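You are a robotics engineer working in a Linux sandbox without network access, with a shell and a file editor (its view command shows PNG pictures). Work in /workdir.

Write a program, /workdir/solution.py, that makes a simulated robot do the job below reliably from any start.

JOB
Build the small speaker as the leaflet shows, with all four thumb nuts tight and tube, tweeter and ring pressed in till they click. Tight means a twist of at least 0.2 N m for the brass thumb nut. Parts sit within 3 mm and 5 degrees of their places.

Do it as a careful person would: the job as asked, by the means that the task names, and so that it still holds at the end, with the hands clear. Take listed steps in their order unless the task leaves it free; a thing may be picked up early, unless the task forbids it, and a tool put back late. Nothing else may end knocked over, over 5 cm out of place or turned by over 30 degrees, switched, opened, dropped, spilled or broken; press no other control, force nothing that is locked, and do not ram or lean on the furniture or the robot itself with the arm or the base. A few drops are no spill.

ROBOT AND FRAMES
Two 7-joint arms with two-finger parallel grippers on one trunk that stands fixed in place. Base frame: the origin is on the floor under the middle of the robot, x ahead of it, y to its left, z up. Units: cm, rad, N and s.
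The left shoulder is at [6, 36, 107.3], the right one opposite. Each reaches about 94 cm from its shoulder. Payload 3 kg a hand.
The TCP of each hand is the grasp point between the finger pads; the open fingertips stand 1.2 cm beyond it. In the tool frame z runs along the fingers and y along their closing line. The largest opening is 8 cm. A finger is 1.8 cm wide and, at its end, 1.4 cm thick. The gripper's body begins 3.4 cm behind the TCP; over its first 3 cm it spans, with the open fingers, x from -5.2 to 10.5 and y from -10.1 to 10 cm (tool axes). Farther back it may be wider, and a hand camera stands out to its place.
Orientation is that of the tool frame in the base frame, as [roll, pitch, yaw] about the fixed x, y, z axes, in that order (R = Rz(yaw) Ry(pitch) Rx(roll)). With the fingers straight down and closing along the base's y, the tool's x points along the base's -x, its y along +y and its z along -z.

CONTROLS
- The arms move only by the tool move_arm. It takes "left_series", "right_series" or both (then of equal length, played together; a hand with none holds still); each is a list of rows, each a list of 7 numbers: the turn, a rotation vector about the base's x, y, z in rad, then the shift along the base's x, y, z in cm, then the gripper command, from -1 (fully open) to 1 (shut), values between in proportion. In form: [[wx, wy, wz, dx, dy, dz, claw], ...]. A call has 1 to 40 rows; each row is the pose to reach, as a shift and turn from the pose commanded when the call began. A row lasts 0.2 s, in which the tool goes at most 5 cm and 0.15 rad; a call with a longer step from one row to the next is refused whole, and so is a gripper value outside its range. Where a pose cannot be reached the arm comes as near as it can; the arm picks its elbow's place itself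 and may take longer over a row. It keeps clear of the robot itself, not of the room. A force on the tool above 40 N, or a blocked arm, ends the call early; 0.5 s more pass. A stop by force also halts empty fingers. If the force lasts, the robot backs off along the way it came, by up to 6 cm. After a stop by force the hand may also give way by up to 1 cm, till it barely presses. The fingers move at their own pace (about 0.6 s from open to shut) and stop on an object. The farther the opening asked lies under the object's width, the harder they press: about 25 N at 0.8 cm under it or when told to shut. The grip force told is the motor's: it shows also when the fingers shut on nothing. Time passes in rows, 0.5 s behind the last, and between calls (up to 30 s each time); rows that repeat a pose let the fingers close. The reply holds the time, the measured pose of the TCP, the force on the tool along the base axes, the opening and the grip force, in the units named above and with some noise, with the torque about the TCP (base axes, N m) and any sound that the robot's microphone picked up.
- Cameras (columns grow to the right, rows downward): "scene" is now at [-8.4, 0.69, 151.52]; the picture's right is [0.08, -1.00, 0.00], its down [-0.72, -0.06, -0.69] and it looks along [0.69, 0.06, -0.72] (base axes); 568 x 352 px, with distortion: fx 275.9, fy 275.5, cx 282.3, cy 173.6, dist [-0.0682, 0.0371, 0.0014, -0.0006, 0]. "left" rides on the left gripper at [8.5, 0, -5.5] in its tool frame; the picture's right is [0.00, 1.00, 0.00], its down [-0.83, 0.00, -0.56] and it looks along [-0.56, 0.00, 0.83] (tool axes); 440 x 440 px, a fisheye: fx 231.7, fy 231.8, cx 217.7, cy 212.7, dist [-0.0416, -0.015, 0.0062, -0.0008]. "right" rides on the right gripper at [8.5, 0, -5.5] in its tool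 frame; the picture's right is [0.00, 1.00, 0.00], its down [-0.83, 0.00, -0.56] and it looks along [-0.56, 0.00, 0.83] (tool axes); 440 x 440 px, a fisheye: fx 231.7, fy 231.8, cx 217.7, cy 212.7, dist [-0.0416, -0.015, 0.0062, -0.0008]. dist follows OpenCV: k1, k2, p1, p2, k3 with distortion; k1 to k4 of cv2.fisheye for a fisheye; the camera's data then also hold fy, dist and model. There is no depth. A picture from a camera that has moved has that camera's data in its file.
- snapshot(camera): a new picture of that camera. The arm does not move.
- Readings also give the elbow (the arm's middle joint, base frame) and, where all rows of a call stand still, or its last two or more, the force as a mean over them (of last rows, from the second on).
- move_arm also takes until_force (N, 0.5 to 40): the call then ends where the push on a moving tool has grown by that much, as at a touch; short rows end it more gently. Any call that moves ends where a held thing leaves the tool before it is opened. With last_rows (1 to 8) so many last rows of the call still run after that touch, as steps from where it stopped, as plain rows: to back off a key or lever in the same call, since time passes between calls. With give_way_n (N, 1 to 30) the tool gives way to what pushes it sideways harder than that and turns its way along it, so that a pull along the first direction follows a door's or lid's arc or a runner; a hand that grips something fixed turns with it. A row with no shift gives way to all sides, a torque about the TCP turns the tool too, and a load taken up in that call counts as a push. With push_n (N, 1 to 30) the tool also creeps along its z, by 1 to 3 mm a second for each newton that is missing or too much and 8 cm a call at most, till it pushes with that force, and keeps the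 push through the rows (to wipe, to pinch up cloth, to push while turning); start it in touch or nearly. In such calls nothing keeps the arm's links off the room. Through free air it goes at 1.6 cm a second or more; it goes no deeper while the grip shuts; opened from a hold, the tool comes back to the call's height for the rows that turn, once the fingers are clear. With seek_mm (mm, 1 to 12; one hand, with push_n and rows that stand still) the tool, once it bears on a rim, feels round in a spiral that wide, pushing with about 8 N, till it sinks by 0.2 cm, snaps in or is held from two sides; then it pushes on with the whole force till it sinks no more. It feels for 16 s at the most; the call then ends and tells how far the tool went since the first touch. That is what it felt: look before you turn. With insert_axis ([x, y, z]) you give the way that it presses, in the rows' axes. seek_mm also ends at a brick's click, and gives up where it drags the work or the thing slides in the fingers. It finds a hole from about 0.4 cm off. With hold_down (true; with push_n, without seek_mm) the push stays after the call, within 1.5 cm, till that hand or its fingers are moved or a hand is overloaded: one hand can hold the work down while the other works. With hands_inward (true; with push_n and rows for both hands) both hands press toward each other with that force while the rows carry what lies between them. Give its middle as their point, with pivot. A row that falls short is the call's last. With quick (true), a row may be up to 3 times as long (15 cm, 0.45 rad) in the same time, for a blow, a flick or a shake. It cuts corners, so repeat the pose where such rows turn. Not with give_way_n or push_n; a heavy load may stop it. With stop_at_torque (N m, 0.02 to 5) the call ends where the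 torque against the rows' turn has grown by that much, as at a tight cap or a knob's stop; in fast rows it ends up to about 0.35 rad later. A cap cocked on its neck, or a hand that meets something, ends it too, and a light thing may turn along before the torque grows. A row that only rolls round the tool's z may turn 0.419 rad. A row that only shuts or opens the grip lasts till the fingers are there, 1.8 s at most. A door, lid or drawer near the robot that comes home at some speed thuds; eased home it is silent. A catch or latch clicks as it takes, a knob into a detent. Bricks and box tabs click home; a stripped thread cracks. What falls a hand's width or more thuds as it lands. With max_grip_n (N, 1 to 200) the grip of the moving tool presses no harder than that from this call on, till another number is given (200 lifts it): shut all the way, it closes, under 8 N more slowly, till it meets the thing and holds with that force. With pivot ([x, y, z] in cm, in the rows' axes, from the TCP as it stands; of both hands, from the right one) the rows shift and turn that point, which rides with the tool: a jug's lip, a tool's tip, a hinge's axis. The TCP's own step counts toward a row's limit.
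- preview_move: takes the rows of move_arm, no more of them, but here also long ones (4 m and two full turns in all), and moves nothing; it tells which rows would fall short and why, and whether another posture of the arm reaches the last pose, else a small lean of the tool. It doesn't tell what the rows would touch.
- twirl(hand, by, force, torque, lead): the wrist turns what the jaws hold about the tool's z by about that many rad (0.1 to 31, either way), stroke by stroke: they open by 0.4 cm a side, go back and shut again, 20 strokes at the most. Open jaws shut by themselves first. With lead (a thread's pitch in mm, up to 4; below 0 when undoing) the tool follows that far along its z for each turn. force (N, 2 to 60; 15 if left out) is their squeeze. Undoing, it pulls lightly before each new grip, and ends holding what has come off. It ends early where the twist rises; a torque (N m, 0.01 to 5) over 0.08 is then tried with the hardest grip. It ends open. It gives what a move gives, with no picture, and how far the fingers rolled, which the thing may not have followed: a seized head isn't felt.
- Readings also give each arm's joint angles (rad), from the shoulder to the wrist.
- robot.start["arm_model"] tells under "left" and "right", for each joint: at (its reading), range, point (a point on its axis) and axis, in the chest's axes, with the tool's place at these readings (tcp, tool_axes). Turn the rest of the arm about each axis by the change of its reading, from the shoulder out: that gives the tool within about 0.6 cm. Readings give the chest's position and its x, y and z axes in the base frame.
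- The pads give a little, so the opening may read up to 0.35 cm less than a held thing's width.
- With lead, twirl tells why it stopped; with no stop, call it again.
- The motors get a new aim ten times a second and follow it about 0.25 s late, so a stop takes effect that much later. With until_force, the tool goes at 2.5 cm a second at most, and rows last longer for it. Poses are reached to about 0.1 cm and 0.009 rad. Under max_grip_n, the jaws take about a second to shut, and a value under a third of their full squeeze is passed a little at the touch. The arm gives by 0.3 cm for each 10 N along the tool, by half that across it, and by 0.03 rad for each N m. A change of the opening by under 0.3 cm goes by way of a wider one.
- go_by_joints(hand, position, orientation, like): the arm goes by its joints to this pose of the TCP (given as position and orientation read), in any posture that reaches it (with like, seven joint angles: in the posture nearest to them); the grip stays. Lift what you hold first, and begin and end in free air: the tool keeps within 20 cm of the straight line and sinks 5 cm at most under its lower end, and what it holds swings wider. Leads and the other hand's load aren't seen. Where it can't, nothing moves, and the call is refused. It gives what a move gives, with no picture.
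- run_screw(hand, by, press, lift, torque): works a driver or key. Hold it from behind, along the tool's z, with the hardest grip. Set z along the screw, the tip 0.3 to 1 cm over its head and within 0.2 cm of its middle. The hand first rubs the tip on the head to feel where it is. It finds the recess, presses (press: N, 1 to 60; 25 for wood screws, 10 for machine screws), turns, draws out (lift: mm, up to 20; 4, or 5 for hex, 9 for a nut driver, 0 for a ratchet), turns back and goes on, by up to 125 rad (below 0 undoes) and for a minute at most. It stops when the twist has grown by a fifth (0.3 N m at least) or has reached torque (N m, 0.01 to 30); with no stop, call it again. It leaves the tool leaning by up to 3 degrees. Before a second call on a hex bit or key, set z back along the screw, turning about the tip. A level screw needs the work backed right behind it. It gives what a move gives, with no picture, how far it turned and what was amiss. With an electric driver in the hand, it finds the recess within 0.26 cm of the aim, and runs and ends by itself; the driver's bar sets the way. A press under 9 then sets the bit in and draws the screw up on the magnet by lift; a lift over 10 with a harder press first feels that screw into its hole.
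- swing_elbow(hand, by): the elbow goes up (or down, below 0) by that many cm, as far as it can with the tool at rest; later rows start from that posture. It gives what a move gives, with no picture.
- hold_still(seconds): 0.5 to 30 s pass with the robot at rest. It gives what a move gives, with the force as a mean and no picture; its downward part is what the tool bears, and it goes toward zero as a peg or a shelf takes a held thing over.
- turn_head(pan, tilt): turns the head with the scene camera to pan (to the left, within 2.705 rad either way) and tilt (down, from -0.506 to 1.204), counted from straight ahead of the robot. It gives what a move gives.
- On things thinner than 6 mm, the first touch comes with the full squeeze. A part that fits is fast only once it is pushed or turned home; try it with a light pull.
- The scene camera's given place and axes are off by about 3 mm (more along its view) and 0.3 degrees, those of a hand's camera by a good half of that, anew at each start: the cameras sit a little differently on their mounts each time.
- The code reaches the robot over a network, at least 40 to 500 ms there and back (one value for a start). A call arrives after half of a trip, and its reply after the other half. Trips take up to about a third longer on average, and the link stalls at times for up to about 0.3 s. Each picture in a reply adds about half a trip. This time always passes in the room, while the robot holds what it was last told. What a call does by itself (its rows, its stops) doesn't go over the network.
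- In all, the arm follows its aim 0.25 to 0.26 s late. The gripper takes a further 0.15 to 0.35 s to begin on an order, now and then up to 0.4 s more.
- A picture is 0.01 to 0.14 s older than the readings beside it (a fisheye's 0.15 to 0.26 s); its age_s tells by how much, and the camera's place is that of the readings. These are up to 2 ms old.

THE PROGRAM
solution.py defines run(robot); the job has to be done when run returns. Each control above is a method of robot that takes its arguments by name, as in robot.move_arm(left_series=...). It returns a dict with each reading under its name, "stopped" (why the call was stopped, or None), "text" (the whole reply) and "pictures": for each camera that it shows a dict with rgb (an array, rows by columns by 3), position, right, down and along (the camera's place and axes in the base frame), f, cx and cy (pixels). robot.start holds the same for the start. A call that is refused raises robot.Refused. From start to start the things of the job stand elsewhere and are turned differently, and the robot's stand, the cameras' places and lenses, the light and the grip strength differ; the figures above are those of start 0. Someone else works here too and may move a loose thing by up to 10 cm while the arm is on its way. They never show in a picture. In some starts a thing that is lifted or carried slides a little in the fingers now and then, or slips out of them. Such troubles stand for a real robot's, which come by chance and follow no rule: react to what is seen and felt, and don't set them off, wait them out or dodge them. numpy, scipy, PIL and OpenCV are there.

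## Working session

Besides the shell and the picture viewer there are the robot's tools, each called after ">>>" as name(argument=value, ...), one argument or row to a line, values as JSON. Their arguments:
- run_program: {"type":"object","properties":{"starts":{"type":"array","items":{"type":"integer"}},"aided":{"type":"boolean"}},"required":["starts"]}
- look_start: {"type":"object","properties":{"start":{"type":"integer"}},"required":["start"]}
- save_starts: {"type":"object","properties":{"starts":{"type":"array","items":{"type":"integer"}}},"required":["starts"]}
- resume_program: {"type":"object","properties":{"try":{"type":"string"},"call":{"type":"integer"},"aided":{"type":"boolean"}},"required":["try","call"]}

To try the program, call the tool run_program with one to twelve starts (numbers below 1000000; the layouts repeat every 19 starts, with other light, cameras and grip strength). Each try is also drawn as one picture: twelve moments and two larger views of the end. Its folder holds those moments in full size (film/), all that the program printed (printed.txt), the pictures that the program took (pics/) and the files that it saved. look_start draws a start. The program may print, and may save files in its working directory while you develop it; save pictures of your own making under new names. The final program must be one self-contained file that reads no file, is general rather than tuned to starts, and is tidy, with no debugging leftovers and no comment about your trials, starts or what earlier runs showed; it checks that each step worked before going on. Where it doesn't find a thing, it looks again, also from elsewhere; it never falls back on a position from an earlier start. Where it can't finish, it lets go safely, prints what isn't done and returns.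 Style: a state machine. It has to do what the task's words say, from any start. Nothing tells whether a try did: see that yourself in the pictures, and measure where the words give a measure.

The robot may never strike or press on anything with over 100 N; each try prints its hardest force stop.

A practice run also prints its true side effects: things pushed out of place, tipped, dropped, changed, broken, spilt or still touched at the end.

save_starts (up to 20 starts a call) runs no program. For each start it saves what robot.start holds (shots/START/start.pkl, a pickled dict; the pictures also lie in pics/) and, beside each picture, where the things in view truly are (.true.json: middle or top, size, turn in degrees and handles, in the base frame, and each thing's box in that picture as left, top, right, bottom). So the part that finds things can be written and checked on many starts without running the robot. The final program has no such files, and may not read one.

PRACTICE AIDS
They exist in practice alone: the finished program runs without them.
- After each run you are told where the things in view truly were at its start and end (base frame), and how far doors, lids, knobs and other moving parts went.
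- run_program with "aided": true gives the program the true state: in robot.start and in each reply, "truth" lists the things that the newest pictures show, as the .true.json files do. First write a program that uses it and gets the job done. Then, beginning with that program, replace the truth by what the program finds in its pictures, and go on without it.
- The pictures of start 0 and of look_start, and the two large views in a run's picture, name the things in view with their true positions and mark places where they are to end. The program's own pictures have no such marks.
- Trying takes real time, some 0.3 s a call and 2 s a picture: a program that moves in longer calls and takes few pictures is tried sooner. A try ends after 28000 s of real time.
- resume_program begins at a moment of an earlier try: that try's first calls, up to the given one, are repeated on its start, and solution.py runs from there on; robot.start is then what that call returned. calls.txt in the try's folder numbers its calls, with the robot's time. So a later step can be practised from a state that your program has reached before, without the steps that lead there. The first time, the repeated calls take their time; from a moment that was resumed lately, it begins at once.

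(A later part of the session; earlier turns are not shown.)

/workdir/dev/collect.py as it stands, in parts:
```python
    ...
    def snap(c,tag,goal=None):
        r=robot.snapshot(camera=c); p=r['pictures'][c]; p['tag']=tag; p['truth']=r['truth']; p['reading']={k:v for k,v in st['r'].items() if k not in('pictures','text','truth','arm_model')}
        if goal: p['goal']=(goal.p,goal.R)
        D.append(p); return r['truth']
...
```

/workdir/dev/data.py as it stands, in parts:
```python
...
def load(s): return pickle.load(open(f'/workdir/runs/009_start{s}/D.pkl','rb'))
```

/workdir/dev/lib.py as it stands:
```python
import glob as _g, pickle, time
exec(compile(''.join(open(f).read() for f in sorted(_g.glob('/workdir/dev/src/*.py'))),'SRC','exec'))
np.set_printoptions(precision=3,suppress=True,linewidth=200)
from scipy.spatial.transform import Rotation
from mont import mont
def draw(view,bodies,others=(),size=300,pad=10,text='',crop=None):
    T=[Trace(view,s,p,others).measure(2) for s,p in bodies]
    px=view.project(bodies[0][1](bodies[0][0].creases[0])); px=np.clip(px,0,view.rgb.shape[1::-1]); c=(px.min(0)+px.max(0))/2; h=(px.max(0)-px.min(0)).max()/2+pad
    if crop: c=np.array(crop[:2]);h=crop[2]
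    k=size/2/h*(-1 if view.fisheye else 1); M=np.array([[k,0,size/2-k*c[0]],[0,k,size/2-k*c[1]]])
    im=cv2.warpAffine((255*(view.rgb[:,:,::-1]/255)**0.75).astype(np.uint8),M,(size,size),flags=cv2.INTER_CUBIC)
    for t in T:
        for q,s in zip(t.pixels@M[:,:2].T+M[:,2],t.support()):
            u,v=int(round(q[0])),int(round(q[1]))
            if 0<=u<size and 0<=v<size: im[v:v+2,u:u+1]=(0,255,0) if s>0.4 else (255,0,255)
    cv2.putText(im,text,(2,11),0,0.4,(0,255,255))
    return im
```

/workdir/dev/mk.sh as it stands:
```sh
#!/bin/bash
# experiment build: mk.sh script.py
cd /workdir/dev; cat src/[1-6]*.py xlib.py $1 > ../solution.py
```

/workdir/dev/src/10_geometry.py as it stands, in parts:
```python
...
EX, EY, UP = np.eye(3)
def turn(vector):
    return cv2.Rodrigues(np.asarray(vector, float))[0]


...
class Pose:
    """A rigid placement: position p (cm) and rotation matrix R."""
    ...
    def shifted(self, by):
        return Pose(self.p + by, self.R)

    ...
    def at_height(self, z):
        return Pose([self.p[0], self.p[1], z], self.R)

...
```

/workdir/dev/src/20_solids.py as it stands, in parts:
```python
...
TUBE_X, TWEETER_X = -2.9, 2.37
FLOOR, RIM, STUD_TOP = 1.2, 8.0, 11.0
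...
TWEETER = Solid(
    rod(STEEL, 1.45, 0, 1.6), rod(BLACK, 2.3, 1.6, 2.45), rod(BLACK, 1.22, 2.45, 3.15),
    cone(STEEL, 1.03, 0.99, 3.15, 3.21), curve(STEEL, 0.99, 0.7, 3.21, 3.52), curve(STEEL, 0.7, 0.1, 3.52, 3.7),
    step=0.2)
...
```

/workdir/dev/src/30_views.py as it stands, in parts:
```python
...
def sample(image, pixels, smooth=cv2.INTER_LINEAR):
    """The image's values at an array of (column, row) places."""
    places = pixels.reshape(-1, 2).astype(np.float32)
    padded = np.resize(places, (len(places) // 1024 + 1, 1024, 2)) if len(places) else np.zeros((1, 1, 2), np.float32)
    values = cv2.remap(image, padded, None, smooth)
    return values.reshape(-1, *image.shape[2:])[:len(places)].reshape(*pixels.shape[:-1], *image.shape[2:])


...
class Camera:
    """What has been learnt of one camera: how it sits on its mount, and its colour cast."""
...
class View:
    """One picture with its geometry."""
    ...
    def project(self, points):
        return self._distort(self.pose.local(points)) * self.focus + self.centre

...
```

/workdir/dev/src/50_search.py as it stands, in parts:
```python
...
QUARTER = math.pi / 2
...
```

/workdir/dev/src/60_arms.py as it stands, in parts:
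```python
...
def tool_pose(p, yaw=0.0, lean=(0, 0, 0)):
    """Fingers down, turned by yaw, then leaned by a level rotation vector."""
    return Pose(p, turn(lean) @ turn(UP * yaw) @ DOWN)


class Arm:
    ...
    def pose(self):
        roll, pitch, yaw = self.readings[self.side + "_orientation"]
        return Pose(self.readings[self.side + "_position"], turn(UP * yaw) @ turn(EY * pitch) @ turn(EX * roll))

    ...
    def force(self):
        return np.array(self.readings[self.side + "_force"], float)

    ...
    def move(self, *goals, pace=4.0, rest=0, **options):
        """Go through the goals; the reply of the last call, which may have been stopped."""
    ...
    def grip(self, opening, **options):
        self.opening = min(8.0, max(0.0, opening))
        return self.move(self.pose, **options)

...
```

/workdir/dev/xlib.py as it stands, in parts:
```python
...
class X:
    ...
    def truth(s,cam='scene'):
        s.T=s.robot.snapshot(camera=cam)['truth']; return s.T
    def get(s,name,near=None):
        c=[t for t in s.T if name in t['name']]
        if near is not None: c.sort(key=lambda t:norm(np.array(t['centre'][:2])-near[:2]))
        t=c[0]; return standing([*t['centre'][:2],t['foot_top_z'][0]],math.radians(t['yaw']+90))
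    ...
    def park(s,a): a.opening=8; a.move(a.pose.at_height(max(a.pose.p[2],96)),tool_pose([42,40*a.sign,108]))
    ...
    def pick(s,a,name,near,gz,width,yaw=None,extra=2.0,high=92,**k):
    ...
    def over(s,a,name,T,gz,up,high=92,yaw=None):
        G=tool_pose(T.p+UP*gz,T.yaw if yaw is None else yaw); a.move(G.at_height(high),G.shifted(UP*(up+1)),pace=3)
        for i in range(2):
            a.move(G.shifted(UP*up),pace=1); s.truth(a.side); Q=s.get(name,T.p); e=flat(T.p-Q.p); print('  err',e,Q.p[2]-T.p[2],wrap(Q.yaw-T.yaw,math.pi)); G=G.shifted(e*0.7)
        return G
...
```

```bash
cd /workdir; for s in 7 9 11; do echo == $s; grep -v -e '^  err' -e 'T bass.*\[73' -e 'T wave.*\[73\.[08],' runs/019_start$s/log.txt | sed 's/stopped in row.*//; s/ g 3[0-9.]*//' | cut -c1-120; done
```

```text
== 7
down -0.01 [71.2  -2.76 83.14] F [-0.3 -0.3  0.2] gap 2.33 g 28.5 
grip tweeter [ 71.66 -44.18  75.9 ] F [-0.5  0.2 -0.4] gap 4.48 g 28.3 
down -0.09 T[-0.13, 0.06, 0.02] [73.94 -2.74 84.01] F [-0.7 -0.7 -1.9] gap 4.48 g 27.8 heard: snap|
push4 -0.09 T[-0.11, 0.04, -0.01] [73.96 -2.73 84.01] F [-0.9 -1.2  2.3] gap 4.48 g 28.0 
push6 -0.09 T[-0.12, 0.05, 0.0] [73.97 -2.73 84.01] F [-2.2 -0.8  4.5] gap 4.48 g 28.4 
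push9 -0.09 T[-0.19, 0.06, -0.03] [73.99 -2.71 84.01] F [-4.5 -2.3 10.6] gap 4.48 g 28.1 
hold -0.09 T[-0.15, 0.08, 0.0] [73.99 -2.71 84.01] F [-4.2 -1.2 10. ] gap 4.48 g 27.8 
open -0.09 T[-0.02, 0.02, 0.02] [73.99 -2.71 84.01] F [-0.3  0.4  0.3] gap 5.58 g 0.1 
  T dome tweeter [74.0, -2.7, 83.0] 18.0 0 [81.1, 84.8]
  T open speaker cabinet [71.5, -2.7, 79.3] -90.0 0 [73.8, 84.8]
  T dome tweeter [74.0, -2.7, 83.0] 18.0 0 [81.1, 84.8]
grip ring [ 51.64 -43.9   74.96] F [-0.6 -2.   3.3] gap 4.3 g 28.2 stops so far: 1, the hardest at 46 N|
down 1.09 T[-0.05, -0.01, 0.02] [73.78 -2.57 86.14] F [ 1.  -0.8  0.6] gap 4.3 g 28.3 stops so far: 1, the hardest at 46
push4 0.62 T[0.08, 0.01, 0.01] [73.74 -2.54 85.67] F [-1.3 -1.   5. ] gap 4.3 g 28.3 heard: snap, pop|stops so far: 1, t
push6 0.60 T[0.08, 0.0, -0.06] [73.77 -2.55 85.65] F [ 1.7 -1.6  5.5] gap 4.29 g 27.9 stops so far: 1, the hardest at 46
push9 0.54 T[0.11, 0.06, 0.0] [73.81 -2.58 85.59] F [-1.4 -1.9  9.4] gap 4.29 g 27.5 stops so far: 1, the hardest at 46 
push14 0.52 T[-0.06, 0.01, -0.05] [73.83 -2.58 85.57] F [-2.6 -3.3 13.5] gap 4.29 g 27.9 stops so far: 1, the hardest at
push25 0.49 T[-0.15, 0.06, -0.06] [73.87 -2.57 85.54] F [-7.8 -4.9 24.2] gap 4.29 g 27.9 stops so far: 1, the hardest at
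hold 0.49 T[-0.16, 0.08, 0.0] [73.89 -2.57 85.54] F [-7.6 -3.6 23.5] gap 4.29 g 28.0 stops so far: 1, the hardest at 46 
open 0.50 T[0.02, -0.01, 0.01] [73.96 -2.54 85.55] F [0.3 0.1 0.3] gap 5.45 g 0.0 stops so far: 1, the hardest at 46 N
  T dome tweeter [74.1, -2.5, 82.9] 19.0 0 [81.1, 84.8]
  T waveguide ring [74.1, -2.5, 84.3] -136.0 0 [83.6, 84.9]
regrip -1.07 T[-0.03, 0.04, 0.0] [73.5  -2.66 83.98] F [-0.5 -0.8  3.3] gap 4.49 g 27.8 heard: snap|stops so far: 2, the
pull -1.07 T[-0.02, -0.01, 0.01] [73.48 -2.67 83.98] F [ 0.1 -0.1 -2.1] gap 4.49 g 28.3 stops so far: 2, the hardest at 
pull -1.06 T[-0.01, -0.01, -0.01] [73.53 -2.66 83.99] F [-2.7 -0.9 -2.6] gap 4.49 g 27.7 stops so far: 2, the hardest at
pull -0.81 T[0.03, -0.02, -0.03] [73.5  -2.67 84.24] F [-0.3 -0.1 -2.5] gap 4.49 g 27.4 stops so far: 2, the hardest at 
pull -0.64 T[-0.02, -0.04, -0.02] [73.51 -2.67 84.41] F [ 0.7  0.7 -2.7] gap 4.49 g 28.2 stops so far: 2, the hardest at
pull -0.42 T[0.02, -0.04, -0.02] [73.5  -2.66 84.63] F [-0.1 -0.3 -2.2] gap 4.49 g 27.9 stops so far: 2, the hardest at 
  T dome tweeter [74.0, -2.7, 83.6] 18.0 0 [81.8, 85.5]
  T waveguide ring [74.0, -2.7, 85.0] -136.0 0 [84.3, 85.6]
push8 -1.07 T[-0.03, 0.02, 0.0] [73.49 -2.66 83.98] F [-5.8 -1.7  8. ] gap 4.49 g 27.9 stops so far: 2, the hardest at 4
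open -1.10 T[0.0, -0.02, -0.01] [73.5  -2.67 83.95] F [0.2 0.7 0.3] gap 5.49 g 0.0 stops so far: 2, the hardest at 46 N
  T open speaker cabinet [71.6, -2.7, 79.3] -90.0 0 [73.8, 84.8]
  T dome tweeter [74.0, -2.6, 83.0] 18.0 0 [81.1, 84.8]
  T waveguide ring [74.0, -2.6, 84.3] -136.0 0 [83.6, 84.9]
grip tube [74.45 39.3  77.95] F [-0.2  0.8 -0.1] gap 3.49 g 28.0 stops so far: 2, the hardest at 46 N
down -0.04 T[0.1, -0.04, 0.03] [68.86 -2.65 84.06] F [-1.4  0.4 -1.4] gap 3.49 g 28.2 heard: snap|stops so far: 2, the h
push4 -0.04 T[0.11, 0.05, 0.05] [68.86 -2.65 84.06] F [-2.6  1.5  3.7] gap 3.49 g 27.9 stops so far: 2, the hardest at 4
push6 -0.04 T[0.08, 0.02, 0.04] [68.86 -2.66 84.06] F [-2.7  1.5  4.7] gap 3.49 g 28.1 stops so far: 2, the hardest at 4
push9 -0.04 T[0.1, 0.03, 0.02] [68.87 -2.66 84.06] F [-5.2  3.6  9.2] gap 3.49 g 27.2 stops so far: 2, the hardest at 46
push14 -0.07 T[0.07, 0.02, 0.01] [68.89 -2.67 84.03] F [-6.6  2.9 12.4] gap 3.49 g 27.7 stops so far: 2, the hardest at 
push25 -0.17 T[0.17, 0.18, 0.04] [68.94 -2.67 83.93] F [-8.3  6.5 24.1] gap 3.49 g 27.7 stops so far: 2, the hardest at 
hold -0.17 T[0.18, 0.18, 0.02] [68.95 -2.68 83.93] F [-8.7  6.8 25.2] gap 3.49 g 28.2 stops so far: 2, the hardest at 46
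open -0.17 T[-0.02, -0.01, -0.01] [68.95 -2.68 83.93] F [ 0.8 -0.2  0.9] gap 4.61 g 0.1 stops so far: 2, the hardest at 
  T dome tweeter [74.1, -2.7, 83.0] 18.0 0 [81.1, 84.8]
  T waveguide ring [74.1, -2.7, 84.3] -136.0 0 [83.6, 84.9]
  T bass tube [68.8, -2.7, 81.4] 175.0 0 [79.1, 83.6]
regrip -0.19 T[0.22, 0.07, 0.01] [68.95 -2.74 83.91] F [ 0.4  1.1 20.3] gap 3.51 g 27.8 heard: pop|stops so far: 2, the 
pull -0.19 T[0.22, 0.04, -0.01] [68.94 -2.74 83.91] F [ 1.1  0.5 17.2] gap 3.51 g 27.8 stops so far: 2, the hardest at 4
pull -0.18 T[0.2, 0.08, -0.04] [68.94 -2.74 83.92] F [ 2.2 -0.8 15.3] gap 3.51 g 27.8 stops so far: 2, the hardest at 46
pull -0.18 T[0.15, -0.02, -0.03] [68.94 -2.74 83.92] F [ 2.5 -1.7 13.1] gap 3.47 g 28.4 stops so far: 2, the hardest at 
pull -0.18 T[0.17, 0.01, -0.03] [68.94 -2.74 83.92] F [ 3.5 -1.7 11.4] gap 3.47 g 27.6 stops so far: 2, the hardest at 4
pull -0.21 T[0.1, 0.0, -0.03] [68.87 -2.74 83.89] F [ 4.3 -1.4  7.1] gap 3.47 g 27.3 stops so far: 2, the hardest at 46 
  T dome tweeter [74.0, -2.8, 83.0] 18.0 0 [81.1, 84.8]
  T waveguide ring [74.0, -2.8, 84.3] -136.0 0 [83.6, 84.9]
  T bass tube [68.7, -2.7, 81.4] 175.0 0 [79.1, 83.6]
push8 -0.21 T[0.14, -0.03, -0.04] [68.86 -2.74 83.89] F [ 3.5 -1.7  7.7] gap 3.47 g 27.6 stops so far: 2, the hardest at
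open -0.21 T[0.01, 0.07, -0.01] [68.85 -2.72 83.89] F [0.7 0.3 0.4] gap 4.6 g 0.1 stops so far: 2, the hardest at 46 N
  T open speaker cabinet [71.6, -2.7, 79.3] -90.0 0 [73.8, 84.8]
  T dome tweeter [74.0, -2.8, 83.0] 18.0 0 [81.1, 84.8]
  T waveguide ring [74.0, -2.8, 84.3] -136.0 0 [83.6, 84.9]
  T bass tube [68.7, -2.7, 81.3] 175.0 0 [79.1, 83.6]
== 9
down 2.91 [71.2  -7.69 86.06] F [ 0.6 -0.3 -1.5] gap 2.35 
seek [71.16 -7.75 83.11] F [-1.4 -0.4  1.3] gap 2.35 the right tool went since the first touch: [-0.06, -0.03, -2.92]|
grip tweeter [ 63.38 -49.57  76.03] F [ 0.2 -0.7  0.9] gap 4.45 
down 0.03 T[-0.04, 0.01, 0.03] [73.86 -7.65 84.13] F [ 0.6  0.7 -2.2] gap 4.45 heard: snap|
push4 0.03 T[-0.08, 0.04, 0.02] [73.88 -7.65 84.13] F [-2.2 -0.2  2.8] gap 4.45 
push6 0.03 T[-0.04, 0.03, 0.0] [73.88 -7.64 84.13] F [-3.5 -1.3  5.3] gap 4.45 
push9 0.03 T[-0.05, 0.07, 0.02] [73.89 -7.64 84.13] F [-4.9 -2.8  7.9] gap 4.45 
hold 0.03 T[-0.07, 0.04, 0.01] [73.89 -7.64 84.13] F [-4.6 -2.   8.1] gap 4.45 
open 0.03 T[-0.04, -0.03, 0.0] [73.9  -7.64 84.13] F [ 0.7 -0.7  0. ] gap 5.56 g 0.1 
  T dome tweeter [74.0, -7.6, 83.0] 15.0 0 [81.1, 84.8]
  T open speaker cabinet [71.5, -7.7, 79.3] -90.0 0 [73.8, 84.8]
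  T dome tweeter [74.0, -7.6, 83.0] 15.0 0 [81.1, 84.8]
grip ring [ 47.74 -42.08  75.24] F [ 1.2 -1.  -0.3] gap 4.38 
down 0.43 T[-0.01, 0.01, 0.0] [73.85 -7.74 85.48] F [ 0.9 -0.2 -0.4] gap 4.37 
push4 -0.03 T[-0.11, -0.02, -0.01] [73.85 -7.73 85.02] F [-0.6 -0.5  4.4] gap 4.37 heard: snap, pop
push6 -0.04 T[-0.14, -0.05, 0.02] [73.88 -7.71 85.01] F [ 1.8 -0.7  6. ] gap 4.37 
push9 -0.04 T[-0.18, -0.02, -0.02] [73.88 -7.7  85.01] F [-0.7 -1.3  8. ] gap 4.37 
push14 -0.05 T[-0.22, 0.0, -0.04] [73.89 -7.69 85.  ] F [-1.2 -0.7 12.9] gap 4.37 
push25 -0.11 T[-0.09, 0.04, 0.0] [73.88 -7.67 84.94] F [-6.6 -3.1 24.3] gap 4.37 
hold -0.11 T[-0.14, 0.03, -0.03] [73.9  -7.66 84.94] F [-7.  -3.  24.3] gap 4.37 
open -0.10 T[0.01, 0.03, -0.02] [73.99 -7.68 84.95] F [ 0.4 -0.4 -0.3] gap 5.49 g 0.0 
  T dome tweeter [74.1, -7.8, 82.9] 14.0 0 [81.1, 84.8]
  T waveguide ring [74.1, -7.8, 84.3] -84.0 0 [83.6, 84.9]
regrip -1.07 T[-0.01, 0.01, 0.01] [73.7  -7.73 83.98] F [ 0.2 -1.   2.2] gap 4.46 heard: snap|stops so far: 1, the harde
pull -1.07 T[0.03, -0.02, -0.01] [73.68 -7.74 83.98] F [-0.2 -0.2 -1.4] gap 4.46 stops so far: 1, the hardest at 40 N
pull -0.93 T[0.0, -0.04, -0.04] [73.69 -7.73 84.12] F [-1.2  0.7 -3. ] gap 4.46 stops so far: 1, the hardest at 40 N
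pull -0.75 T[0.03, 0.0, 0.07] [73.7  -7.65 84.3 ] F [ 0.   0.  -2.7] gap 4.46 stops so far: 1, the hardest at 40 N
pull -0.63 T[0.02, 0.0, 0.05] [73.69 -7.75 84.42] F [-0.3  0.8 -2.7] gap 4.46 stops so far: 1, the hardest at 40 N
pull -0.52 T[-0.02, -0.03, 0.02] [73.69 -7.75 84.53] F [-0.8  0.4 -2.1] gap 4.46 stops so far: 1, the hardest at 40 N
  T dome tweeter [74.0, -7.7, 83.5] 14.0 0 [81.7, 85.4]
  T waveguide ring [74.0, -7.7, 84.8] -84.0 0 [84.2, 85.5]
push8 -1.08 T[-0.05, 0.06, 0.02] [73.72 -7.72 83.97] F [-4.  -2.8  8.1] gap 4.46 stops so far: 1, the hardest at 40 N
open -1.08 T[-0.01, 0.05, -0.01] [73.72 -7.72 83.97] F [ 0.1 -0.8  0.5] gap 5.46 g 0.0 stops so far: 1, the hardest at 4
  T open speaker cabinet [71.6, -7.7, 79.3] -90.0 0 [73.8, 84.8]
  T dome tweeter [74.0, -7.7, 83.0] 14.0 0 [81.1, 84.8]
  T waveguide ring [74.0, -7.7, 84.3] -84.0 0 [83.6, 84.9]
grip tube [60.74 12.58 78.74] F [-0.1  0.2  0.1] gap 3.53 stops so far: 1, the hardest at 40 N
down -0.08 T[0.05, -0.03, -0.05] [68.6  -7.68 84.02] F [-1.1 -0.1  1. ] gap 3.53 heard: snap|stops so far: 1, the hardes
push4 -0.08 T[0.24, 0.03, -0.02] [68.65 -7.7  84.02] F [-1.8  0.7  3.5] gap 3.53 stops so far: 1, the hardest at 40 N
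push6 -0.08 T[0.11, 0.01, 0.03] [68.66 -7.69 84.02] F [-3.1  1.9  6. ] gap 3.53 stops so far: 1, the hardest at 40 N
push9 -0.09 T[0.13, 0.06, 0.02] [68.66 -7.7  84.01] F [-4.1  3.2 10.8] gap 3.53 stops so far: 1, the hardest at 40 N
push14 -0.09 T[0.16, 0.05, 0.02] [68.67 -7.7  84.01] F [-7.2  4.7 14.6] gap 3.53 stops so far: 1, the hardest at 40 N
push25 -0.10 T[0.23, 0.06, 0.0] [68.69 -7.71 84.  ] F [-11.1   7.6  23.6] gap 3.53 stops so far: 1, the hardest at 40 N
hold -0.10 T[0.21, 0.06, -0.01] [68.7  -7.72 84.  ] F [-10.    7.9  23. ] gap 3.53 stops so far: 1, the hardest at 40 N
open -0.10 T[0.0, 0.02, 0.03] [68.71 -7.74 84.  ] F [-0.2  0.1  0. ] gap 4.59 g 0.0 stops so far: 1, the hardest at 40 N
  T dome tweeter [74.1, -7.7, 83.0] 14.0 0 [81.1, 84.8]
  T waveguide ring [74.1, -7.7, 84.3] -84.0 0 [83.6, 84.9]
  T bass tube [68.8, -7.7, 81.4] 147.0 0 [79.1, 83.6]
regrip -0.18 T[0.15, 0.11, -0.02] [68.72 -7.77 83.92] F [-3.2  1.2 19.9] gap 3.52 stops so far: 1, the hardest at 40 N
pull -0.18 T[0.06, 0.06, -0.03] [68.72 -7.77 83.92] F [-2.6  0.8 16.4] gap 3.52 stops so far: 1, the hardest at 40 N
pull -0.18 T[0.07, 0.05, -0.04] [68.72 -7.77 83.92] F [-0.6  0.8 14.2] gap 3.52 stops so far: 1, the hardest at 40 N
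pull -0.18 T[0.08, 0.02, -0.01] [68.72 -7.77 83.92] F [ 0.2 -0.7 12.4] gap 3.52 stops so far: 1, the hardest at 40 N
pull -0.17 T[0.05, -0.02, 0.01] [68.72 -7.77 83.93] F [ 1.2 -1.1 10.5] gap 3.52 stops so far: 1, the hardest at 40 N
pull -0.17 T[0.03, -0.03, -0.01] [68.72 -7.77 83.93] F [ 2.  -1.7  8. ] gap 3.52 stops so far: 1, the hardest at 40 N
  T dome tweeter [74.1, -7.8, 83.0] 14.0 0 [81.1, 84.8]
  T waveguide ring [74.1, -7.8, 84.3] -84.0 0 [83.6, 84.9]
  T bass tube [68.8, -7.8, 81.4] 147.0 0 [79.1, 83.6]
push8 -0.17 T[0.05, -0.02, -0.05] [68.72 -7.76 83.93] F [ 1.6 -2.3  8.7] gap 3.52 stops so far: 1, the hardest at 40 N
open -0.17 T[0.04, 0.0, 0.0] [68.71 -7.75 83.93] F [ 0.   0.6 -0.2] gap 4.59 g 0.1 stops so far: 1, the hardest at 40 N
  T open speaker cabinet [71.6, -7.7, 79.3] -90.0 0 [73.8, 84.8]
  T dome tweeter [74.1, -7.7, 83.0] 14.0 0 [81.1, 84.8]
  T waveguide ring [74.1, -7.7, 84.3] -84.0 0 [83.6, 84.9]
  T bass tube [68.8, -7.7, 81.4] 147.0 0 [79.1, 83.6]
== 11
down 2.86 [71.24 -7.63 86.01] F [ 1.5 -0.6 -1.4] gap 2.34 g 21.0 
seek [71.11 -7.78 83.01] F [2.  0.1 0.7] gap 2.34 g 21.1 the right tool went since the first touch: [-0.06, -0.11, -2.99
grip tweeter [ 46.37 -49.19  76.01] F [-0.5  0.6  0.1] gap 4.51 g 21.0 
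down 0.01 T[-0.06, -0.03, 0.01] [73.93 -7.67 84.11] F [ 0.   0.2 -1.9] gap 4.51 g 21.1 heard: snap|
push4 0.00 T[-0.12, 0.02, -0.01] [73.95 -7.67 84.1 ] F [ 0.6 -0.3  4.6] gap 4.51 g 21.0 
push6 0.00 T[-0.1, 0.03, -0.02] [73.95 -7.67 84.1 ] F [-0.4 -0.4  5.1] gap 4.51 g 20.7 
push9 0.00 T[-0.06, 0.02, 0.01] [73.95 -7.67 84.1 ] F [-0.3 -1.5  7.3] gap 4.5 g 20.3 
hold 0.00 T[-0.11, 0.02, 0.03] [73.95 -7.66 84.1 ] F [-1.6 -1.5  6.6] gap 4.5 g 20.3 
open 0.01 T[-0.02, 0.03, -0.02] [73.96 -7.67 84.11] F [-0.3 -0.8  0.5] gap 5.59 g 0.2 
  T dome tweeter [73.9, -7.7, 83.0] -5.0 0 [81.1, 84.8]
  T open speaker cabinet [71.5, -7.7, 79.3] -90.0 0 [73.8, 84.8]
  T dome tweeter [73.9, -7.7, 83.0] -5.0 0 [81.1, 84.8]
grip ring [ 58.39 -44.05  75.41] F [ 0.8 -0.2 -0.3] gap 4.37 g 20.9 
down 0.69 T[-0.02, 0.0, 0.0] [73.98 -7.61 85.74] F [-0.7 -0.1  0.6] gap 4.37 g 20.8 
push4 0.13 T[-0.11, 0.03, 0.0] [73.98 -7.65 85.18] F [ 0.1 -1.6  2.7] gap 4.37 g 20.9 heard: snap
push6 0.12 T[-0.15, 0.06, 0.06] [73.98 -7.65 85.17] F [-1.8 -0.8  6.7] gap 4.37 g 21.0 
push9 0.11 T[-0.08, 0.07, 0.06] [73.99 -7.65 85.16] F [-2.5 -2.1  8.7] gap 4.36 g 21.1 
push14 0.03 T[0.01, 0.03, 0.07] [74.05 -7.66 85.08] F [-3.5 -2.  12.9] gap 4.37 g 20.5 
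push25 -0.06 T[-0.11, 0.11, 0.05] [74.08 -7.65 84.99] F [-9.3 -5.4 24.3] gap 4.34 g 20.1 
hold -0.06 T[-0.1, 0.12, 0.05] [74.09 -7.65 84.99] F [-8.3 -5.4 24.7] gap 4.34 g 20.1 
open -0.08 T[0.0, -0.05, 0.0] [74.16 -7.62 84.97] F [ 0.2 -0.6  0.7] gap 5.51 g 0.1 
  T dome tweeter [74.0, -7.6, 83.0] -5.0 0 [81.1, 84.8]
  T waveguide ring [74.0, -7.6, 84.3] 137.0 0 [83.6, 84.9]
regrip -1.09 T[-0.09, 0.03, -0.02] [73.78 -7.7  83.96] F [1.8 1.  6.3] gap 4.51 g 20.5 
pull -1.09 T[-0.06, -0.04, 0.06] [73.78 -7.7  83.96] F [0.5 0.4 5. ] gap 4.51 g 21.2 
pull -1.09 T[-0.06, -0.01, 0.01] [73.75 -7.72 83.96] F [1.6 2.  3.6] gap 4.51 g 21.1 
pull -1.12 T[-0.02, -0.05, 0.0] [73.73 -7.72 83.93] F [-1.  -1.1  0. ] gap 4.51 g 21.2 
pull -1.12 T[0.0, -0.07, -0.01] [73.72 -7.72 83.93] F [ 1.2 -0.1 -1.6] gap 4.51 g 21.0 
pull -0.83 T[-0.01, -0.04, 0.01] [73.68 -7.72 84.22] F [-0.2 -0.3 -2.1] gap 4.51 g 21.6 
  T dome tweeter [73.9, -7.7, 83.2] -5.0 0 [81.4, 85.1]
  T waveguide ring [73.9, -7.7, 84.6] 137.0 0 [83.9, 85.2]
push8 -1.10 T[-0.05, 0.11, -0.01] [73.74 -7.7  83.95] F [-2.4 -1.6  9.4] gap 4.51 g 20.6 
open -1.09 T[-0.05, -0.01, 0.01] [73.75 -7.7  83.96] F [ 0.1 -0.2 -0.2] gap 5.5 g 0.1 
  T open speaker cabinet [71.5, -7.7, 79.3] -90.0 0 [73.8, 84.8]
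  T dome tweeter [74.0, -7.7, 83.0] -5.0 0 [81.1, 84.8]
  T waveguide ring [74.0, -7.7, 84.3] 137.0 0 [83.6, 84.9]
grip tube [47.03 27.99 78.82] F [0.1 0.1 0. ] gap 3.52 g 20.7 
down 0.00 T[0.15, 0.01, -0.02] [68.59 -7.62 84.1 ] F [-0.8 -1.  -2.2] gap 3.51 g 21.7 heard: snap|
push4 -0.01 T[0.16, 0.05, 0.01] [68.61 -7.63 84.09] F [-2.7  0.4  4.7] gap 3.51 g 20.7 
push6 -0.01 T[0.2, 0.06, 0.01] [68.62 -7.64 84.09] F [-3.7  3.1  6.4] gap 3.51 g 21.1 
push9 0.00 T[0.08, 0.01, 0.05] [68.64 -7.67 84.1 ] F [-3.7  2.1  9.7] gap 3.51 g 20.3 
push14 -0.01 T[0.06, 0.01, 0.04] [68.65 -7.68 84.09] F [-5.1  3.1 13.7] gap 3.51 g 20.5 
push25 -0.18 T[0.35, 0.15, 0.07] [68.69 -7.71 83.92] F [-8.1  7.1 25.4] gap 3.52 g 21.4 
hold -0.18 T[0.34, 0.13, 0.06] [68.7  -7.71 83.92] F [-7.9  5.9 25.3] gap 3.52 g 20.8 
open -0.18 T[0.02, 0.0, 0.04] [68.71 -7.74 83.92] F [-0.6  0.7  0.1] gap 4.6 g 0.0 
  T dome tweeter [74.1, -7.7, 83.0] -5.0 0 [81.1, 84.8]
  T waveguide ring [74.1, -7.7, 84.3] 137.0 0 [83.6, 84.9]
  T bass tube [68.8, -7.7, 81.4] -94.0 0 [79.1, 83.6]
regrip -0.18 T[0.22, 0.16, 0.01] [68.7  -7.74 83.92] F [-1.2  1.1 20.7] gap 3.54 g 20.7 
pull -0.18 T[0.18, 0.1, 0.01] [68.7  -7.74 83.92] F [ 1.4  0.2 16.7] gap 3.54 g 21.5 
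pull -0.18 T[0.19, 0.04, -0.02] [68.7  -7.74 83.92] F [ 2.8  0.6 15.8] gap 3.54 g 20.5 
pull -0.18 T[0.16, 0.01, -0.02] [68.7  -7.74 83.92] F [ 4.  -0.7 13.3] gap 3.54 g 21.3 
pull -0.18 T[0.13, 0.01, -0.01] [68.7  -7.74 83.92] F [ 3.3 -1.6 10.6] gap 3.54 g 21.2 
pull -0.18 T[0.16, -0.02, -0.05] [68.68 -7.73 83.92] F [ 4.4 -2.4  9.8] gap 3.54 g 20.7 
  T dome tweeter [74.0, -7.7, 83.0] -5.0 0 [81.1, 84.8]
  T waveguide ring [74.0, -7.7, 84.3] 137.0 0 [83.6, 84.9]
  T bass tube [68.7, -7.7, 81.4] -94.0 0 [79.1, 83.6]
push8 -0.17 T[0.1, -0.03, -0.04] [68.65 -7.7  83.93] F [ 2.3 -1.9  8.2] gap 3.54 g 21.2 
open -0.17 T[0.03, 0.01, 0.01] [68.65 -7.71 83.93] F [ 0.4 -0.4  0.4] gap 4.62 g 0.0 
  T open speaker cabinet [71.6, -7.7, 79.3] -90.0 0 [73.8, 84.8]
  T dome tweeter [74.0, -7.7, 83.0] -5.0 0 [81.1, 84.8]
  T waveguide ring [74.0, -7.7, 84.3] 137.0 0 [83.6, 84.9]
  T bass tube [68.7, -7.7, 81.4] -94.0 0 [79.1, 83.6]
```

```bash
cd /workdir/dev
cat > x8.py <<'E'
def run(robot):
    import sys
    out=sys.stdout; sys.stdout=open('log.txt','w',1)
    x=X(robot); L,R=x.L,x.R; x.park(L); x.park(R); x.truth(); C=x.get('cabinet'); F=x.get('baffle'); mid=-0.36
    for i in range(2):
        G=tool_pose(F([mid,0,1.35]),F.yaw+QUARTER); R.opening=3.3; R.move(G.at_height(86),G.shifted(UP*3)); x.truth('right'); F=x.get('baffle')
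    R.move(G,pace=0.6); R.grip(0); R.move(G.shifted(UP*2),G.at_height(88),pace=2)
    G=tool_pose(C([mid,0,RIM+1.35]),C.yaw+QUARTER); R.move(G.at_height(88),G.shifted(UP*3.4),pace=2); R.move(G.shifted(UP*3.3)); R.move(G.shifted(-UP*0.3),pace=0.3,until_force=5)
    if R.pose.p[2]-G.p[2]>1: R.move(R.pose,rest=2,push_n=6,seek_mm=3)
    R.grip(3.2); R.move(R.pose.shifted(UP*2),R.pose.at_height(92),pace=2)
    a=R
    def say(t): print('>',t,'%.2f'%(a.pose.p[2]-G.p[2]),a.force.round(0),x.rd.pop('heard',''))
    def tr():
        x.truth('right'); print('>   ',[(t['centre'],t['yaw']) for t in x.T if 'tweeter' in t['name'] or 'ring' in t['name']])
    x.truth(); C=x.get('cabinet'); x.pick(a,'tweeter',[60,0],3.0,4.6,yaw=0)
    G=TG=x.over(a,'tweeter',C@Pose([TWEETER_X,0,7.3]),3.0,2.0,yaw=0)
    a.move(G.shifted(-UP*0.3),pace=0.3,until_force=3); say('tw down'); a.move(a.pose,rest=3,push_n=5); say('push'); a.grip(5.6); say('open'); tr()
    x.pick(a,'ring',[60,0],1.5,4.5,yaw=0); G=x.over(a,'ring',C@Pose([TWEETER_X,0,9.75]),1.5,1.6,yaw=0)
    a.move(G.shifted(UP*0.5),pace=0.2,until_force=3); say('ring down'); a.grip(5.4); say('open'); tr()
    P=tool_pose(x.get('ring').at_height(C.p[2]+9.75+1.28+1.2).p); RG=G; G=P
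    def press():
        a.move(P.shifted(UP*1.2),pace=1); a.grip(3.2); a.move(P.shifted(-UP*0.5),pace=0.15,until_force=4); say('tips')
        for n in (6,10): a.move(a.pose,rest=3,push_n=n); say('push%d'%n)
        a.move(P.shifted(UP*1.5),pace=1); say('off'); tr()
    press()
    a.grip(5.5); a.move(RG,pace=1); a.grip(0); say('grip ring')
    for d in (0.15,0.15,0.15): a.move(a.pose.shifted(EY*d)); say('side')
    a.grip(5.6); say('open'); tr(); press()
    G=tool_pose(x.get('tweeter').p+UP*3.1); a.grip(5.6); a.move(G,pace=1); say('round'); a.grip(0); say('grip tw'); a.move(a.pose,rest=3,push_n=5); say('push'); tr()
    a.move(a.pose.shifted(UP*0.9),pace=0.2); say('lift'); a.move(G.shifted(-UP*0.4),pace=0.15,until_force=8); say('down'); a.grip(5.6); say('open'); tr(); press()
    sys.stdout=out
E
./mk.sh x8.py
```

```text
(no output)
```

>>> run_program(
  starts=[9,11,14],
  aided=true,
)

```text
start 9: the program ran to its end; ended at 138 s after 86 calls; force stops 0; side effects: none; picture: runs/020_start9/film.png
truly, at the start (base frame, cm): open speaker cabinet middle [71.5, -7.7, 79.3], turned -90.0 degrees; crossover board middle [57.9, 22.9, 74.7], turned 95.0 degrees; speaker baffle middle [54.0, -7.7, 74.9], turned -90.0 degrees; damping pad middle [48.5, 11.6, 75.0], turned 159.0 degrees; fibre gasket middle [72.5, 24.8, 74.6], turned -90.0 degrees; small woofer middle [82.3, 22.8, 76.0], turned 179.0 degrees; damping pad middle [61.8, -27.6, 75.0], turned 19.0 degrees; fibre gasket middle [72.5, -40.2, 74.6], turned -90.0 degrees; small woofer middle [76.7, -31.0, 76.0], turned -109.0 degrees; brass thumb nut middle [63.7, 34.6, 73.7], turned 30.0 degrees; brass thumb nut middle [52.8, 34.7, 73.7], turned 131.0 degrees; brass thumb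 nut middle [59.2, -39.4, 74.5], turned 80.0 degrees; brass thumb nut middle [48.0, -31.4, 74.5], turned 149.0 degrees; dome tweeter middle [63.4, -49.6, 74.8], turned 15.0 degrees; waveguide ring middle [47.8, -42.0, 74.4], turned -84.0 degrees; bass tube middle [60.8, 12.6, 76.0], turned 147.0 degrees
truly, at the end (base frame, cm): open speaker cabinet middle [71.5, -7.7, 79.3], turned -90.0 degrees; crossover board middle [57.9, 22.9, 74.7], turned 95.0 degrees; speaker baffle middle [71.6, -7.6, 82.2], turned -90.0 degrees; damping pad middle [48.5, 11.6, 75.0], turned 159.0 degrees; fibre gasket middle [72.5, 24.8, 74.6], turned -90.0 degrees; small woofer middle [82.3, 22.8, 76.0], turned 179.0 degrees; damping pad middle [61.8, -27.6, 75.0], turned 19.0 degrees; fibre gasket middle [72.5, -40.2, 74.6], turned -90.0 degrees; small woofer middle [76.7, -31.0, 76.0], turned -109.0 degrees; brass thumb nut middle [63.7, 34.6, 73.7], turned 30.0 degrees; brass thumb nut middle [52.8, 34.7, 73.7], turned 131.0 degrees; brass thumb nut middle [59.2, -39.4, 74.5], turned 80.0 degrees; brass thumb nut middle [48.0, -31.4, 74.5], turned 149.0 degrees; dome tweeter middle [74.0, -7.6, 83.0], turned 14.0 degrees; waveguide ring middle [74.0, -7.6, 84.3], turned -71.0 degrees; bass tube middle [60.8, 12.6, 76.0], turned 147.0 degrees

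start 11: the program ran to its end; ended at 136 s after 86 calls; force stops 0; side effects: none; picture: runs/020_start11/film.png
truly, at the start (base frame, cm): open speaker cabinet middle [71.5, -7.7, 79.3], turned -90.0 degrees; crossover board middle [55.5, 30.5, 74.7], turned 145.0 degrees; speaker baffle middle [54.0, -7.7, 74.9], turned -90.0 degrees; damping pad middle [58.6, 17.1, 75.0], turned -170.0 degrees; fibre gasket middle [72.5, 24.8, 74.6], turned -90.0 degrees; small woofer middle [74.9, 15.6, 76.0], turned -118.0 degrees; damping pad middle [60.0, -29.2, 75.0], turned -86.0 degrees; fibre gasket middle [72.5, -40.2, 74.6], turned -90.0 degrees; small woofer middle [69.5, -30.3, 76.0], turned -5.0 degrees; brass thumb nut middle [66.3, 35.2, 73.7], turned -128.0 degrees; brass thumb nut middle [51.9, 21.1, 74.5], turned 73.0 degrees; brass thumb nut middle [45.4, -25.4, 73.9], turned 173.0 degrees; brass thumb nut middle [49.0, -36.8, 74.5], turned -10.0 degrees; dome tweeter middle [46.3, -49.1, 74.8], turned -5.0 degrees; waveguide ring middle [58.3, -44.0, 74.4], turned 140.0 degrees; bass tube middle [47.1, 27.9, 76.0], turned -94.0 degrees
truly, at the end (base frame, cm): open speaker cabinet middle [71.5, -7.7, 79.3], turned -90.0 degrees; crossover board middle [55.5, 30.5, 74.7], turned 145.0 degrees; speaker baffle middle [71.5, -7.7, 82.2], turned -90.0 degrees; damping pad middle [58.6, 17.1, 75.0], turned -170.0 degrees; fibre gasket middle [72.5, 24.8, 74.6], turned -90.0 degrees; small woofer middle [74.9, 15.6, 76.0], turned -118.0 degrees; damping pad middle [60.0, -29.2, 75.0], turned -86.0 degrees; fibre gasket middle [72.5, -40.2, 74.6], turned -90.0 degrees; small woofer middle [69.5, -30.3, 76.0], turned -5.0 degrees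; brass thumb nut middle [66.3, 35.2, 73.7], turned -128.0 degrees; brass thumb nut middle [51.9, 21.1, 74.5], turned 73.0 degrees; brass thumb nut middle [45.4, -25.4, 73.9], turned 173.0 degrees; brass thumb nut middle [49.0, -36.8, 74.5], turned -10.0 degrees; dome tweeter middle [73.9, -7.7, 83.0], turned -5.0 degrees; waveguide ring middle [73.9, -7.7, 84.3], turned 140.0 degrees; bass tube middle [47.1, 27.9, 76.0], turned -94.0 degrees

start 14: the program ran to its end; ended at 126 s after 86 calls; force stops 0; side effects: none; picture: runs/020_start14/film.png
truly, at the start (base frame, cm): open speaker cabinet middle [71.5, 2.3, 79.3], turned -90.0 degrees; crossover board middle [72.2, 44.9, 73.9], turned -55.0 degrees; speaker baffle middle [54.0, 2.3, 74.9], turned -90.0 degrees; damping pad middle [62.3, 25.5, 75.0], turned -47.0 degrees; fibre gasket middle [72.5, 34.8, 74.6], turned -90.0 degrees; small woofer middle [73.0, 23.8, 76.0], turned -87.0 degrees; damping pad middle [58.1, -40.6, 74.2], turned 10.0 degrees; fibre gasket middle [72.5, -30.2, 74.6], turned -90.0 degrees; small woofer middle [75.0, -19.0, 76.0], turned -65.0 degrees; brass thumb nut middle [45.6, 25.9, 74.1], turned 141.0 degrees; brass thumb nut middle [61.2, 39.5, 74.5], turned -41.0 degrees; brass thumb nut middle [56.6, -16.1, 74.5], turned 110.0 degrees; brass thumb nut middle [51.5, -37.9, 73.7], turned 34.0 degrees; dome tweeter middle [73.7, -38.3, 74.8], turned 151.0 degrees; waveguide ring middle [63.2, -28.7, 74.4], turned 3.0 degrees; bass tube middle [54.4, 44.8, 74.6], turned -9.0 degrees
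truly, at the end (base frame, cm): open speaker cabinet middle [71.5, 2.3, 79.3], turned -90.0 degrees; crossover board middle [72.2, 44.9, 73.9], turned -55.0 degrees; speaker baffle middle [71.4, 2.4, 82.2], turned -90.0 degrees; damping pad middle [62.3, 25.5, 75.0], turned -47.0 degrees; fibre gasket middle [72.5, 34.8, 74.6], turned -90.0 degrees; small woofer middle [73.0, 23.8, 76.0], turned -87.0 degrees; damping pad middle [58.1, -40.6, 74.2], turned 10.0 degrees; fibre gasket middle [72.5, -30.2, 74.6], turned -90.0 degrees; small woofer middle [75.0, -19.0, 76.0], turned -65.0 degrees; brass thumb nut middle [45.6, 25.9, 74.1], turned 141.0 degrees; brass thumb nut middle [61.2, 39.5, 74.5], turned -41.0 degrees; brass thumb nut middle [56.6, -16.1, 74.5], turned 110.0 degrees; brass thumb nut middle [51.5, -37.9, 73.7], turned 34.0 degrees; dome tweeter middle [73.8, 2.4, 83.0], turned 151.0 degrees; waveguide ring middle [73.8, 2.4, 84.3], turned 4.0 degrees; bass tube middle [54.4, 44.8, 74.6], turned -9.0 degrees
```

```bash
cd /workdir; for s in 9 11 14; do echo == $s; grep '^>' runs/020_start$s/log.txt | tr -d '>' | tr -s ' ' | tr '\n' ';'; echo; done
```

```text
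== 9
 tw down 0.03 [ 1. 1. -2.] snap; push 0.03 [-3. -1. 4.] ; open 0.03 [-0. -0. 0.] ; [([74.0, -7.6, 83.0], 15.0), ([47.8, -42.0, 74.4], -84.0)]; ring down 0.49 [2. 0. 1.] ; open 0.36 [0. 0. 0.] ; [([74.0, -7.6, 83.0], 15.0), ([74.0, -7.6, 84.4], -70.0)]; tips 0.15 [-0. 0. 1.] snap; push6 0.14 [-3. -1. 5.] ; push10 0.11 [-1. -2. 9.] pop; off 0.88 [0. 0. 0.] ; [([74.0, -7.7, 82.9], 15.0), ([74.0, -7.7, 84.3], -70.0)]; grip ring -1.00 [ 1. -0. 0.] ; side -0.99 [-0. -1. 0.] ; side -0.99 [ 1. -4. 0.] ; side -0.99 [ 0. -7. 0.] ; open -0.99 [ 1. 0. -0.] ; [([74.0, -7.5, 82.9], 15.0), ([74.0, -7.5, 84.3], -70.0)]; tips 0.14 [-1. -0. 0.] ; push6 0.12 [-2. -0. 8.] ; push10 0.12 [-3. 0. 10.] ; off 0.90 [0. 0. 1.] ; [([74.0, -7.6, 82.9], 15.0), ([74.0, -7.6, 84.3], -70.0)]; round 0.02 [ 0. -0. 1.] ; grip tw 0.04 [ 1. -0. 0.] snap; push 0.04 [-1. 1. 5.] ; [([74.0, -7.6, 83.0], 15.0), ([74.0, -7.6, 84.3], -70.0)]; lift 0.53 [ 0. -1. -3.] ; down 0.05 [-2. -2. 5.] ; open 0.04 [-0. -0. 1.] ; [([74.0, -7.7, 83.0], 14.0), ([74.0, -7.7, 84.3], -71.0)]; tips 1.99 [-0. -1. -1.] ; push6 1.98 [-2. -1. 4.] ; push10 1.97 [-4. -2. 10.] ; off 2.68 [1. 0. 0.] ; [([74.0, -7.6, 83.0], 14.0), ([74.0, -7.6, 84.3], -71.0)];
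== 11
 tw down -0.02 [ 2. 1. -2.] snap; push -0.02 [-2. -1. 4.] ; open -0.02 [ 0. 0. -0.] ; [([73.8, -7.7, 83.0], -5.0), ([58.3, -44.0, 74.4], 140.0)]; ring down 0.49 [-0. -1. 2.] ; open 0.47 [-1. -1. -1.] ; [([73.8, -7.7, 83.0], -5.0), ([73.8, -7.8, 84.4], 140.0)]; tips 0.15 [-0. -0. 1.] snap; push6 0.15 [-3. -1. 7.] ; push10 0.14 [-4. -2. 10.] ; off 0.84 [-0. -1. -0.] ; [([73.8, -7.7, 83.0], -5.0), ([73.8, -7.7, 84.3], 140.0)]; grip ring -0.90 [ 1. -0. -0.] ; side -0.89 [ 1. -2. -0.] ; side -0.91 [ 0. -3. 1.] pop; side -0.90 [ 1. -4. 0.] ; open -0.92 [ 1. -1. 0.] ; [([73.8, -7.6, 82.9], -5.0), ([73.8, -7.6, 84.3], 140.0)]; tips 0.11 [0. 0. 0.] ; push6 0.10 [-3. -1. 6.] ; push10 0.10 [-4. -2. 10.] ; off 1.01 [0. 0. 0.] ; [([73.8, -7.6, 82.9], -5.0), ([73.8, -7.6, 84.3], 140.0)]; round 0.01 [0. 0. 1.] ; grip tw -0.02 [0. 0. 0.] snap; push -0.02 [-2. -1. 6.] ; [([73.8, -7.6, 83.0], -5.0), ([73.8, -7.6, 84.3], 140.0)]; lift 0.46 [ 0. 0. -2.] ; down -0.03 [ 1. -1. 3.] ; open -0.24 [ 0. -1. -0.] ; [([73.9, -7.7, 83.0], -5.0), ([73.9, -7.7, 84.3], 140.0)]; tips 1.99 [-0. -0. 1.] ; push6 1.98 [-3. -2. 7.] ; push10 1.98 [-4. -1. 10.] ; off 2.73 [ 0. 1. -1.] ; [([73.9, -7.7, 83.0], -5.0), ([73.9, -7.7, 84.3], 140.0)];
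== 14
 tw down 0.01 [-0. 0. -2.] snap; push 0.00 [-3. -0. 5.] ; open 0.01 [-0. -0. 0.] ; [([73.8, 2.3, 83.0], 151.0), ([63.2, -28.7, 74.4], 3.0)]; ring down 0.54 [1. 0. 0.] ; open 0.55 [-1. 0. 0.] ; [([73.8, 2.3, 83.0], 151.0), ([73.8, 2.4, 84.4], 4.0)]; tips 0.14 [ 0. -0. -0.] snap; push6 0.13 [-3. -2. 6.] ; push10 0.13 [-4. -2. 10.] ; off 0.76 [ 0. 1. -0.] ; [([73.9, 2.3, 83.0], 151.0), ([73.9, 2.3, 84.3], 4.0)]; grip ring -0.91 [ 0. -0. 0.] ; side -0.91 [-2. -2. -1.] ; side -0.89 [ 1. -4. 0.] pop; side -0.81 [-0. -6. 0.] ; open -0.81 [-0. -1. 1.] ; [([73.9, 2.4, 83.1], 151.0), ([73.9, 2.4, 84.4], 4.0)]; tips 0.12 [-1. -1. 1.] ; push6 0.11 [-2. -2. 5.] ; push10 0.11 [ 0. -0. 10.] ; off 0.82 [0. 0. 1.] ; [([73.9, 2.4, 82.9], 151.0), ([73.9, 2.4, 84.3], 4.0)]; round -0.04 [ 0. 0. -0.] ; grip tw 0.00 [-0. 0. -1.] snap; push 0.00 [-1. -2. 4.] ; [([73.9, 2.4, 83.0], 150.0), ([73.9, 2.4, 84.3], 4.0)]; lift 0.49 [ 0. -2. -4.] ; down -0.01 [-0. -5. 4.] ; open -0.29 [-0. -1. 2.] pop; [([73.8, 2.4, 83.0], 151.0), ([73.8, 2.3, 84.3], 4.0)]; tips 1.97 [ 0. 0. -1.] snap; push6 1.96 [-2. -2. 7.] ; push10 1.96 [-3. -3. 10.] ; off 2.64 [-0. -0. -0.] ; [([73.8, 2.4, 83.0], 151.0), ([73.8, 2.4, 84.3], 4.0)];
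```

```bash
cd /workdir/dev
cat > /tmp/strip.py <<'E'
import sys; sys.path.insert(0,'/workdir/dev')
from lib import *
import json,glob
L=[]
for f,x0,x1,y0,y1 in (('018_start9/pics/371_right',-10,10,-40,-25),('018_start9/pics/371_right',-10,10,25,40),(sorted(glob.glob('/workdir/runs/018_start9/pics/*scene.png'))[-1][14:-4],-27,13,-42,42)):
    j=json.load(open(f'/workdir/runs/{f}.json')); j['rgb']=cv2.imread(f'/workdir/runs/{f}.png')[:,:,::-1]; c=Camera()
    if 'right' in f: c.seat=Pose([-0.061, 0.032, -0.199],turn([0.00152, -0.00066, 0.00111]))
    v=View(j,c); k=14
    X,Y=np.meshgrid(np.arange(x1,x0,-1/k),np.arange(y1,y0,-1/k),indexing='ij')
    im=sample(v.rgb,v.project(np.stack([X+71.5,Y-7.7,X*0+74.5],-1)),cv2.INTER_CUBIC)[:,:,::-1].copy()
    for x in range(-25,15,5):
        for y in range(-40,45,5): cv2.circle(im,(int((y1-y)*k),int((x1-x)*k)),1,(0,255,0) if x else (0,0,255),-1)
    L.append(im)
M=np.zeros((280+560,1177,3),np.uint8); M[:L[0].shape[0],:L[1].shape[1]]=L[1]; M[:L[0].shape[0],300:300+L[0].shape[1]]=L[0]; M[280:,:1176]=L[2][:560,:1176]; cv2.imwrite('/tmp/m.png',M)
E
python /tmp/strip.py; python - <<'E'
import pickle
D=pickle.load(open('/workdir/runs/009_start0/D.pkl','rb'))
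seen=set()
for p in D:
    for t in p['truth']:
        if t['name'] not in seen and not any(k in t['name'] for k in('nut','pad','gasket','woofer')): seen.add(t['name']); print({k:t[k] for k in ('name','centre','size','yaw','tilt')})
E
```

```text
{'name': 'open speaker cabinet', 'centre': [76.5, 7.3, 79.3], 'size': [28.0, 12.5, 11.0], 'yaw': -90.0, 'tilt': 0}
{'name': 'crossover board', 'centre': [66.1, 37.7, 74.7], 'size': [6.0, 5.8, 1.8], 'yaw': 79.0, 'tilt': 0}
{'name': 'speaker baffle', 'centre': [59.0, 7.3, 74.9], 'size': [28.0, 12.5, 0.9], 'yaw': -90.0, 'tilt': 0}
{'name': 'dome tweeter', 'centre': [58.0, -33.8, 74.8], 'size': [4.6, 4.6, 3.7], 'yaw': -24.0, 'tilt': 0}
{'name': 'waveguide ring', 'centre': [74.6, -32.0, 74.2], 'size': [4.5, 4.5, 1.3], 'yaw': 2.0, 'tilt': 14}
{'name': 'bass tube', 'centre': [87.1, 35.3, 76.0], 'size': [3.6, 3.6, 4.5], 'yaw': -168.0, 'tilt': 0}
```

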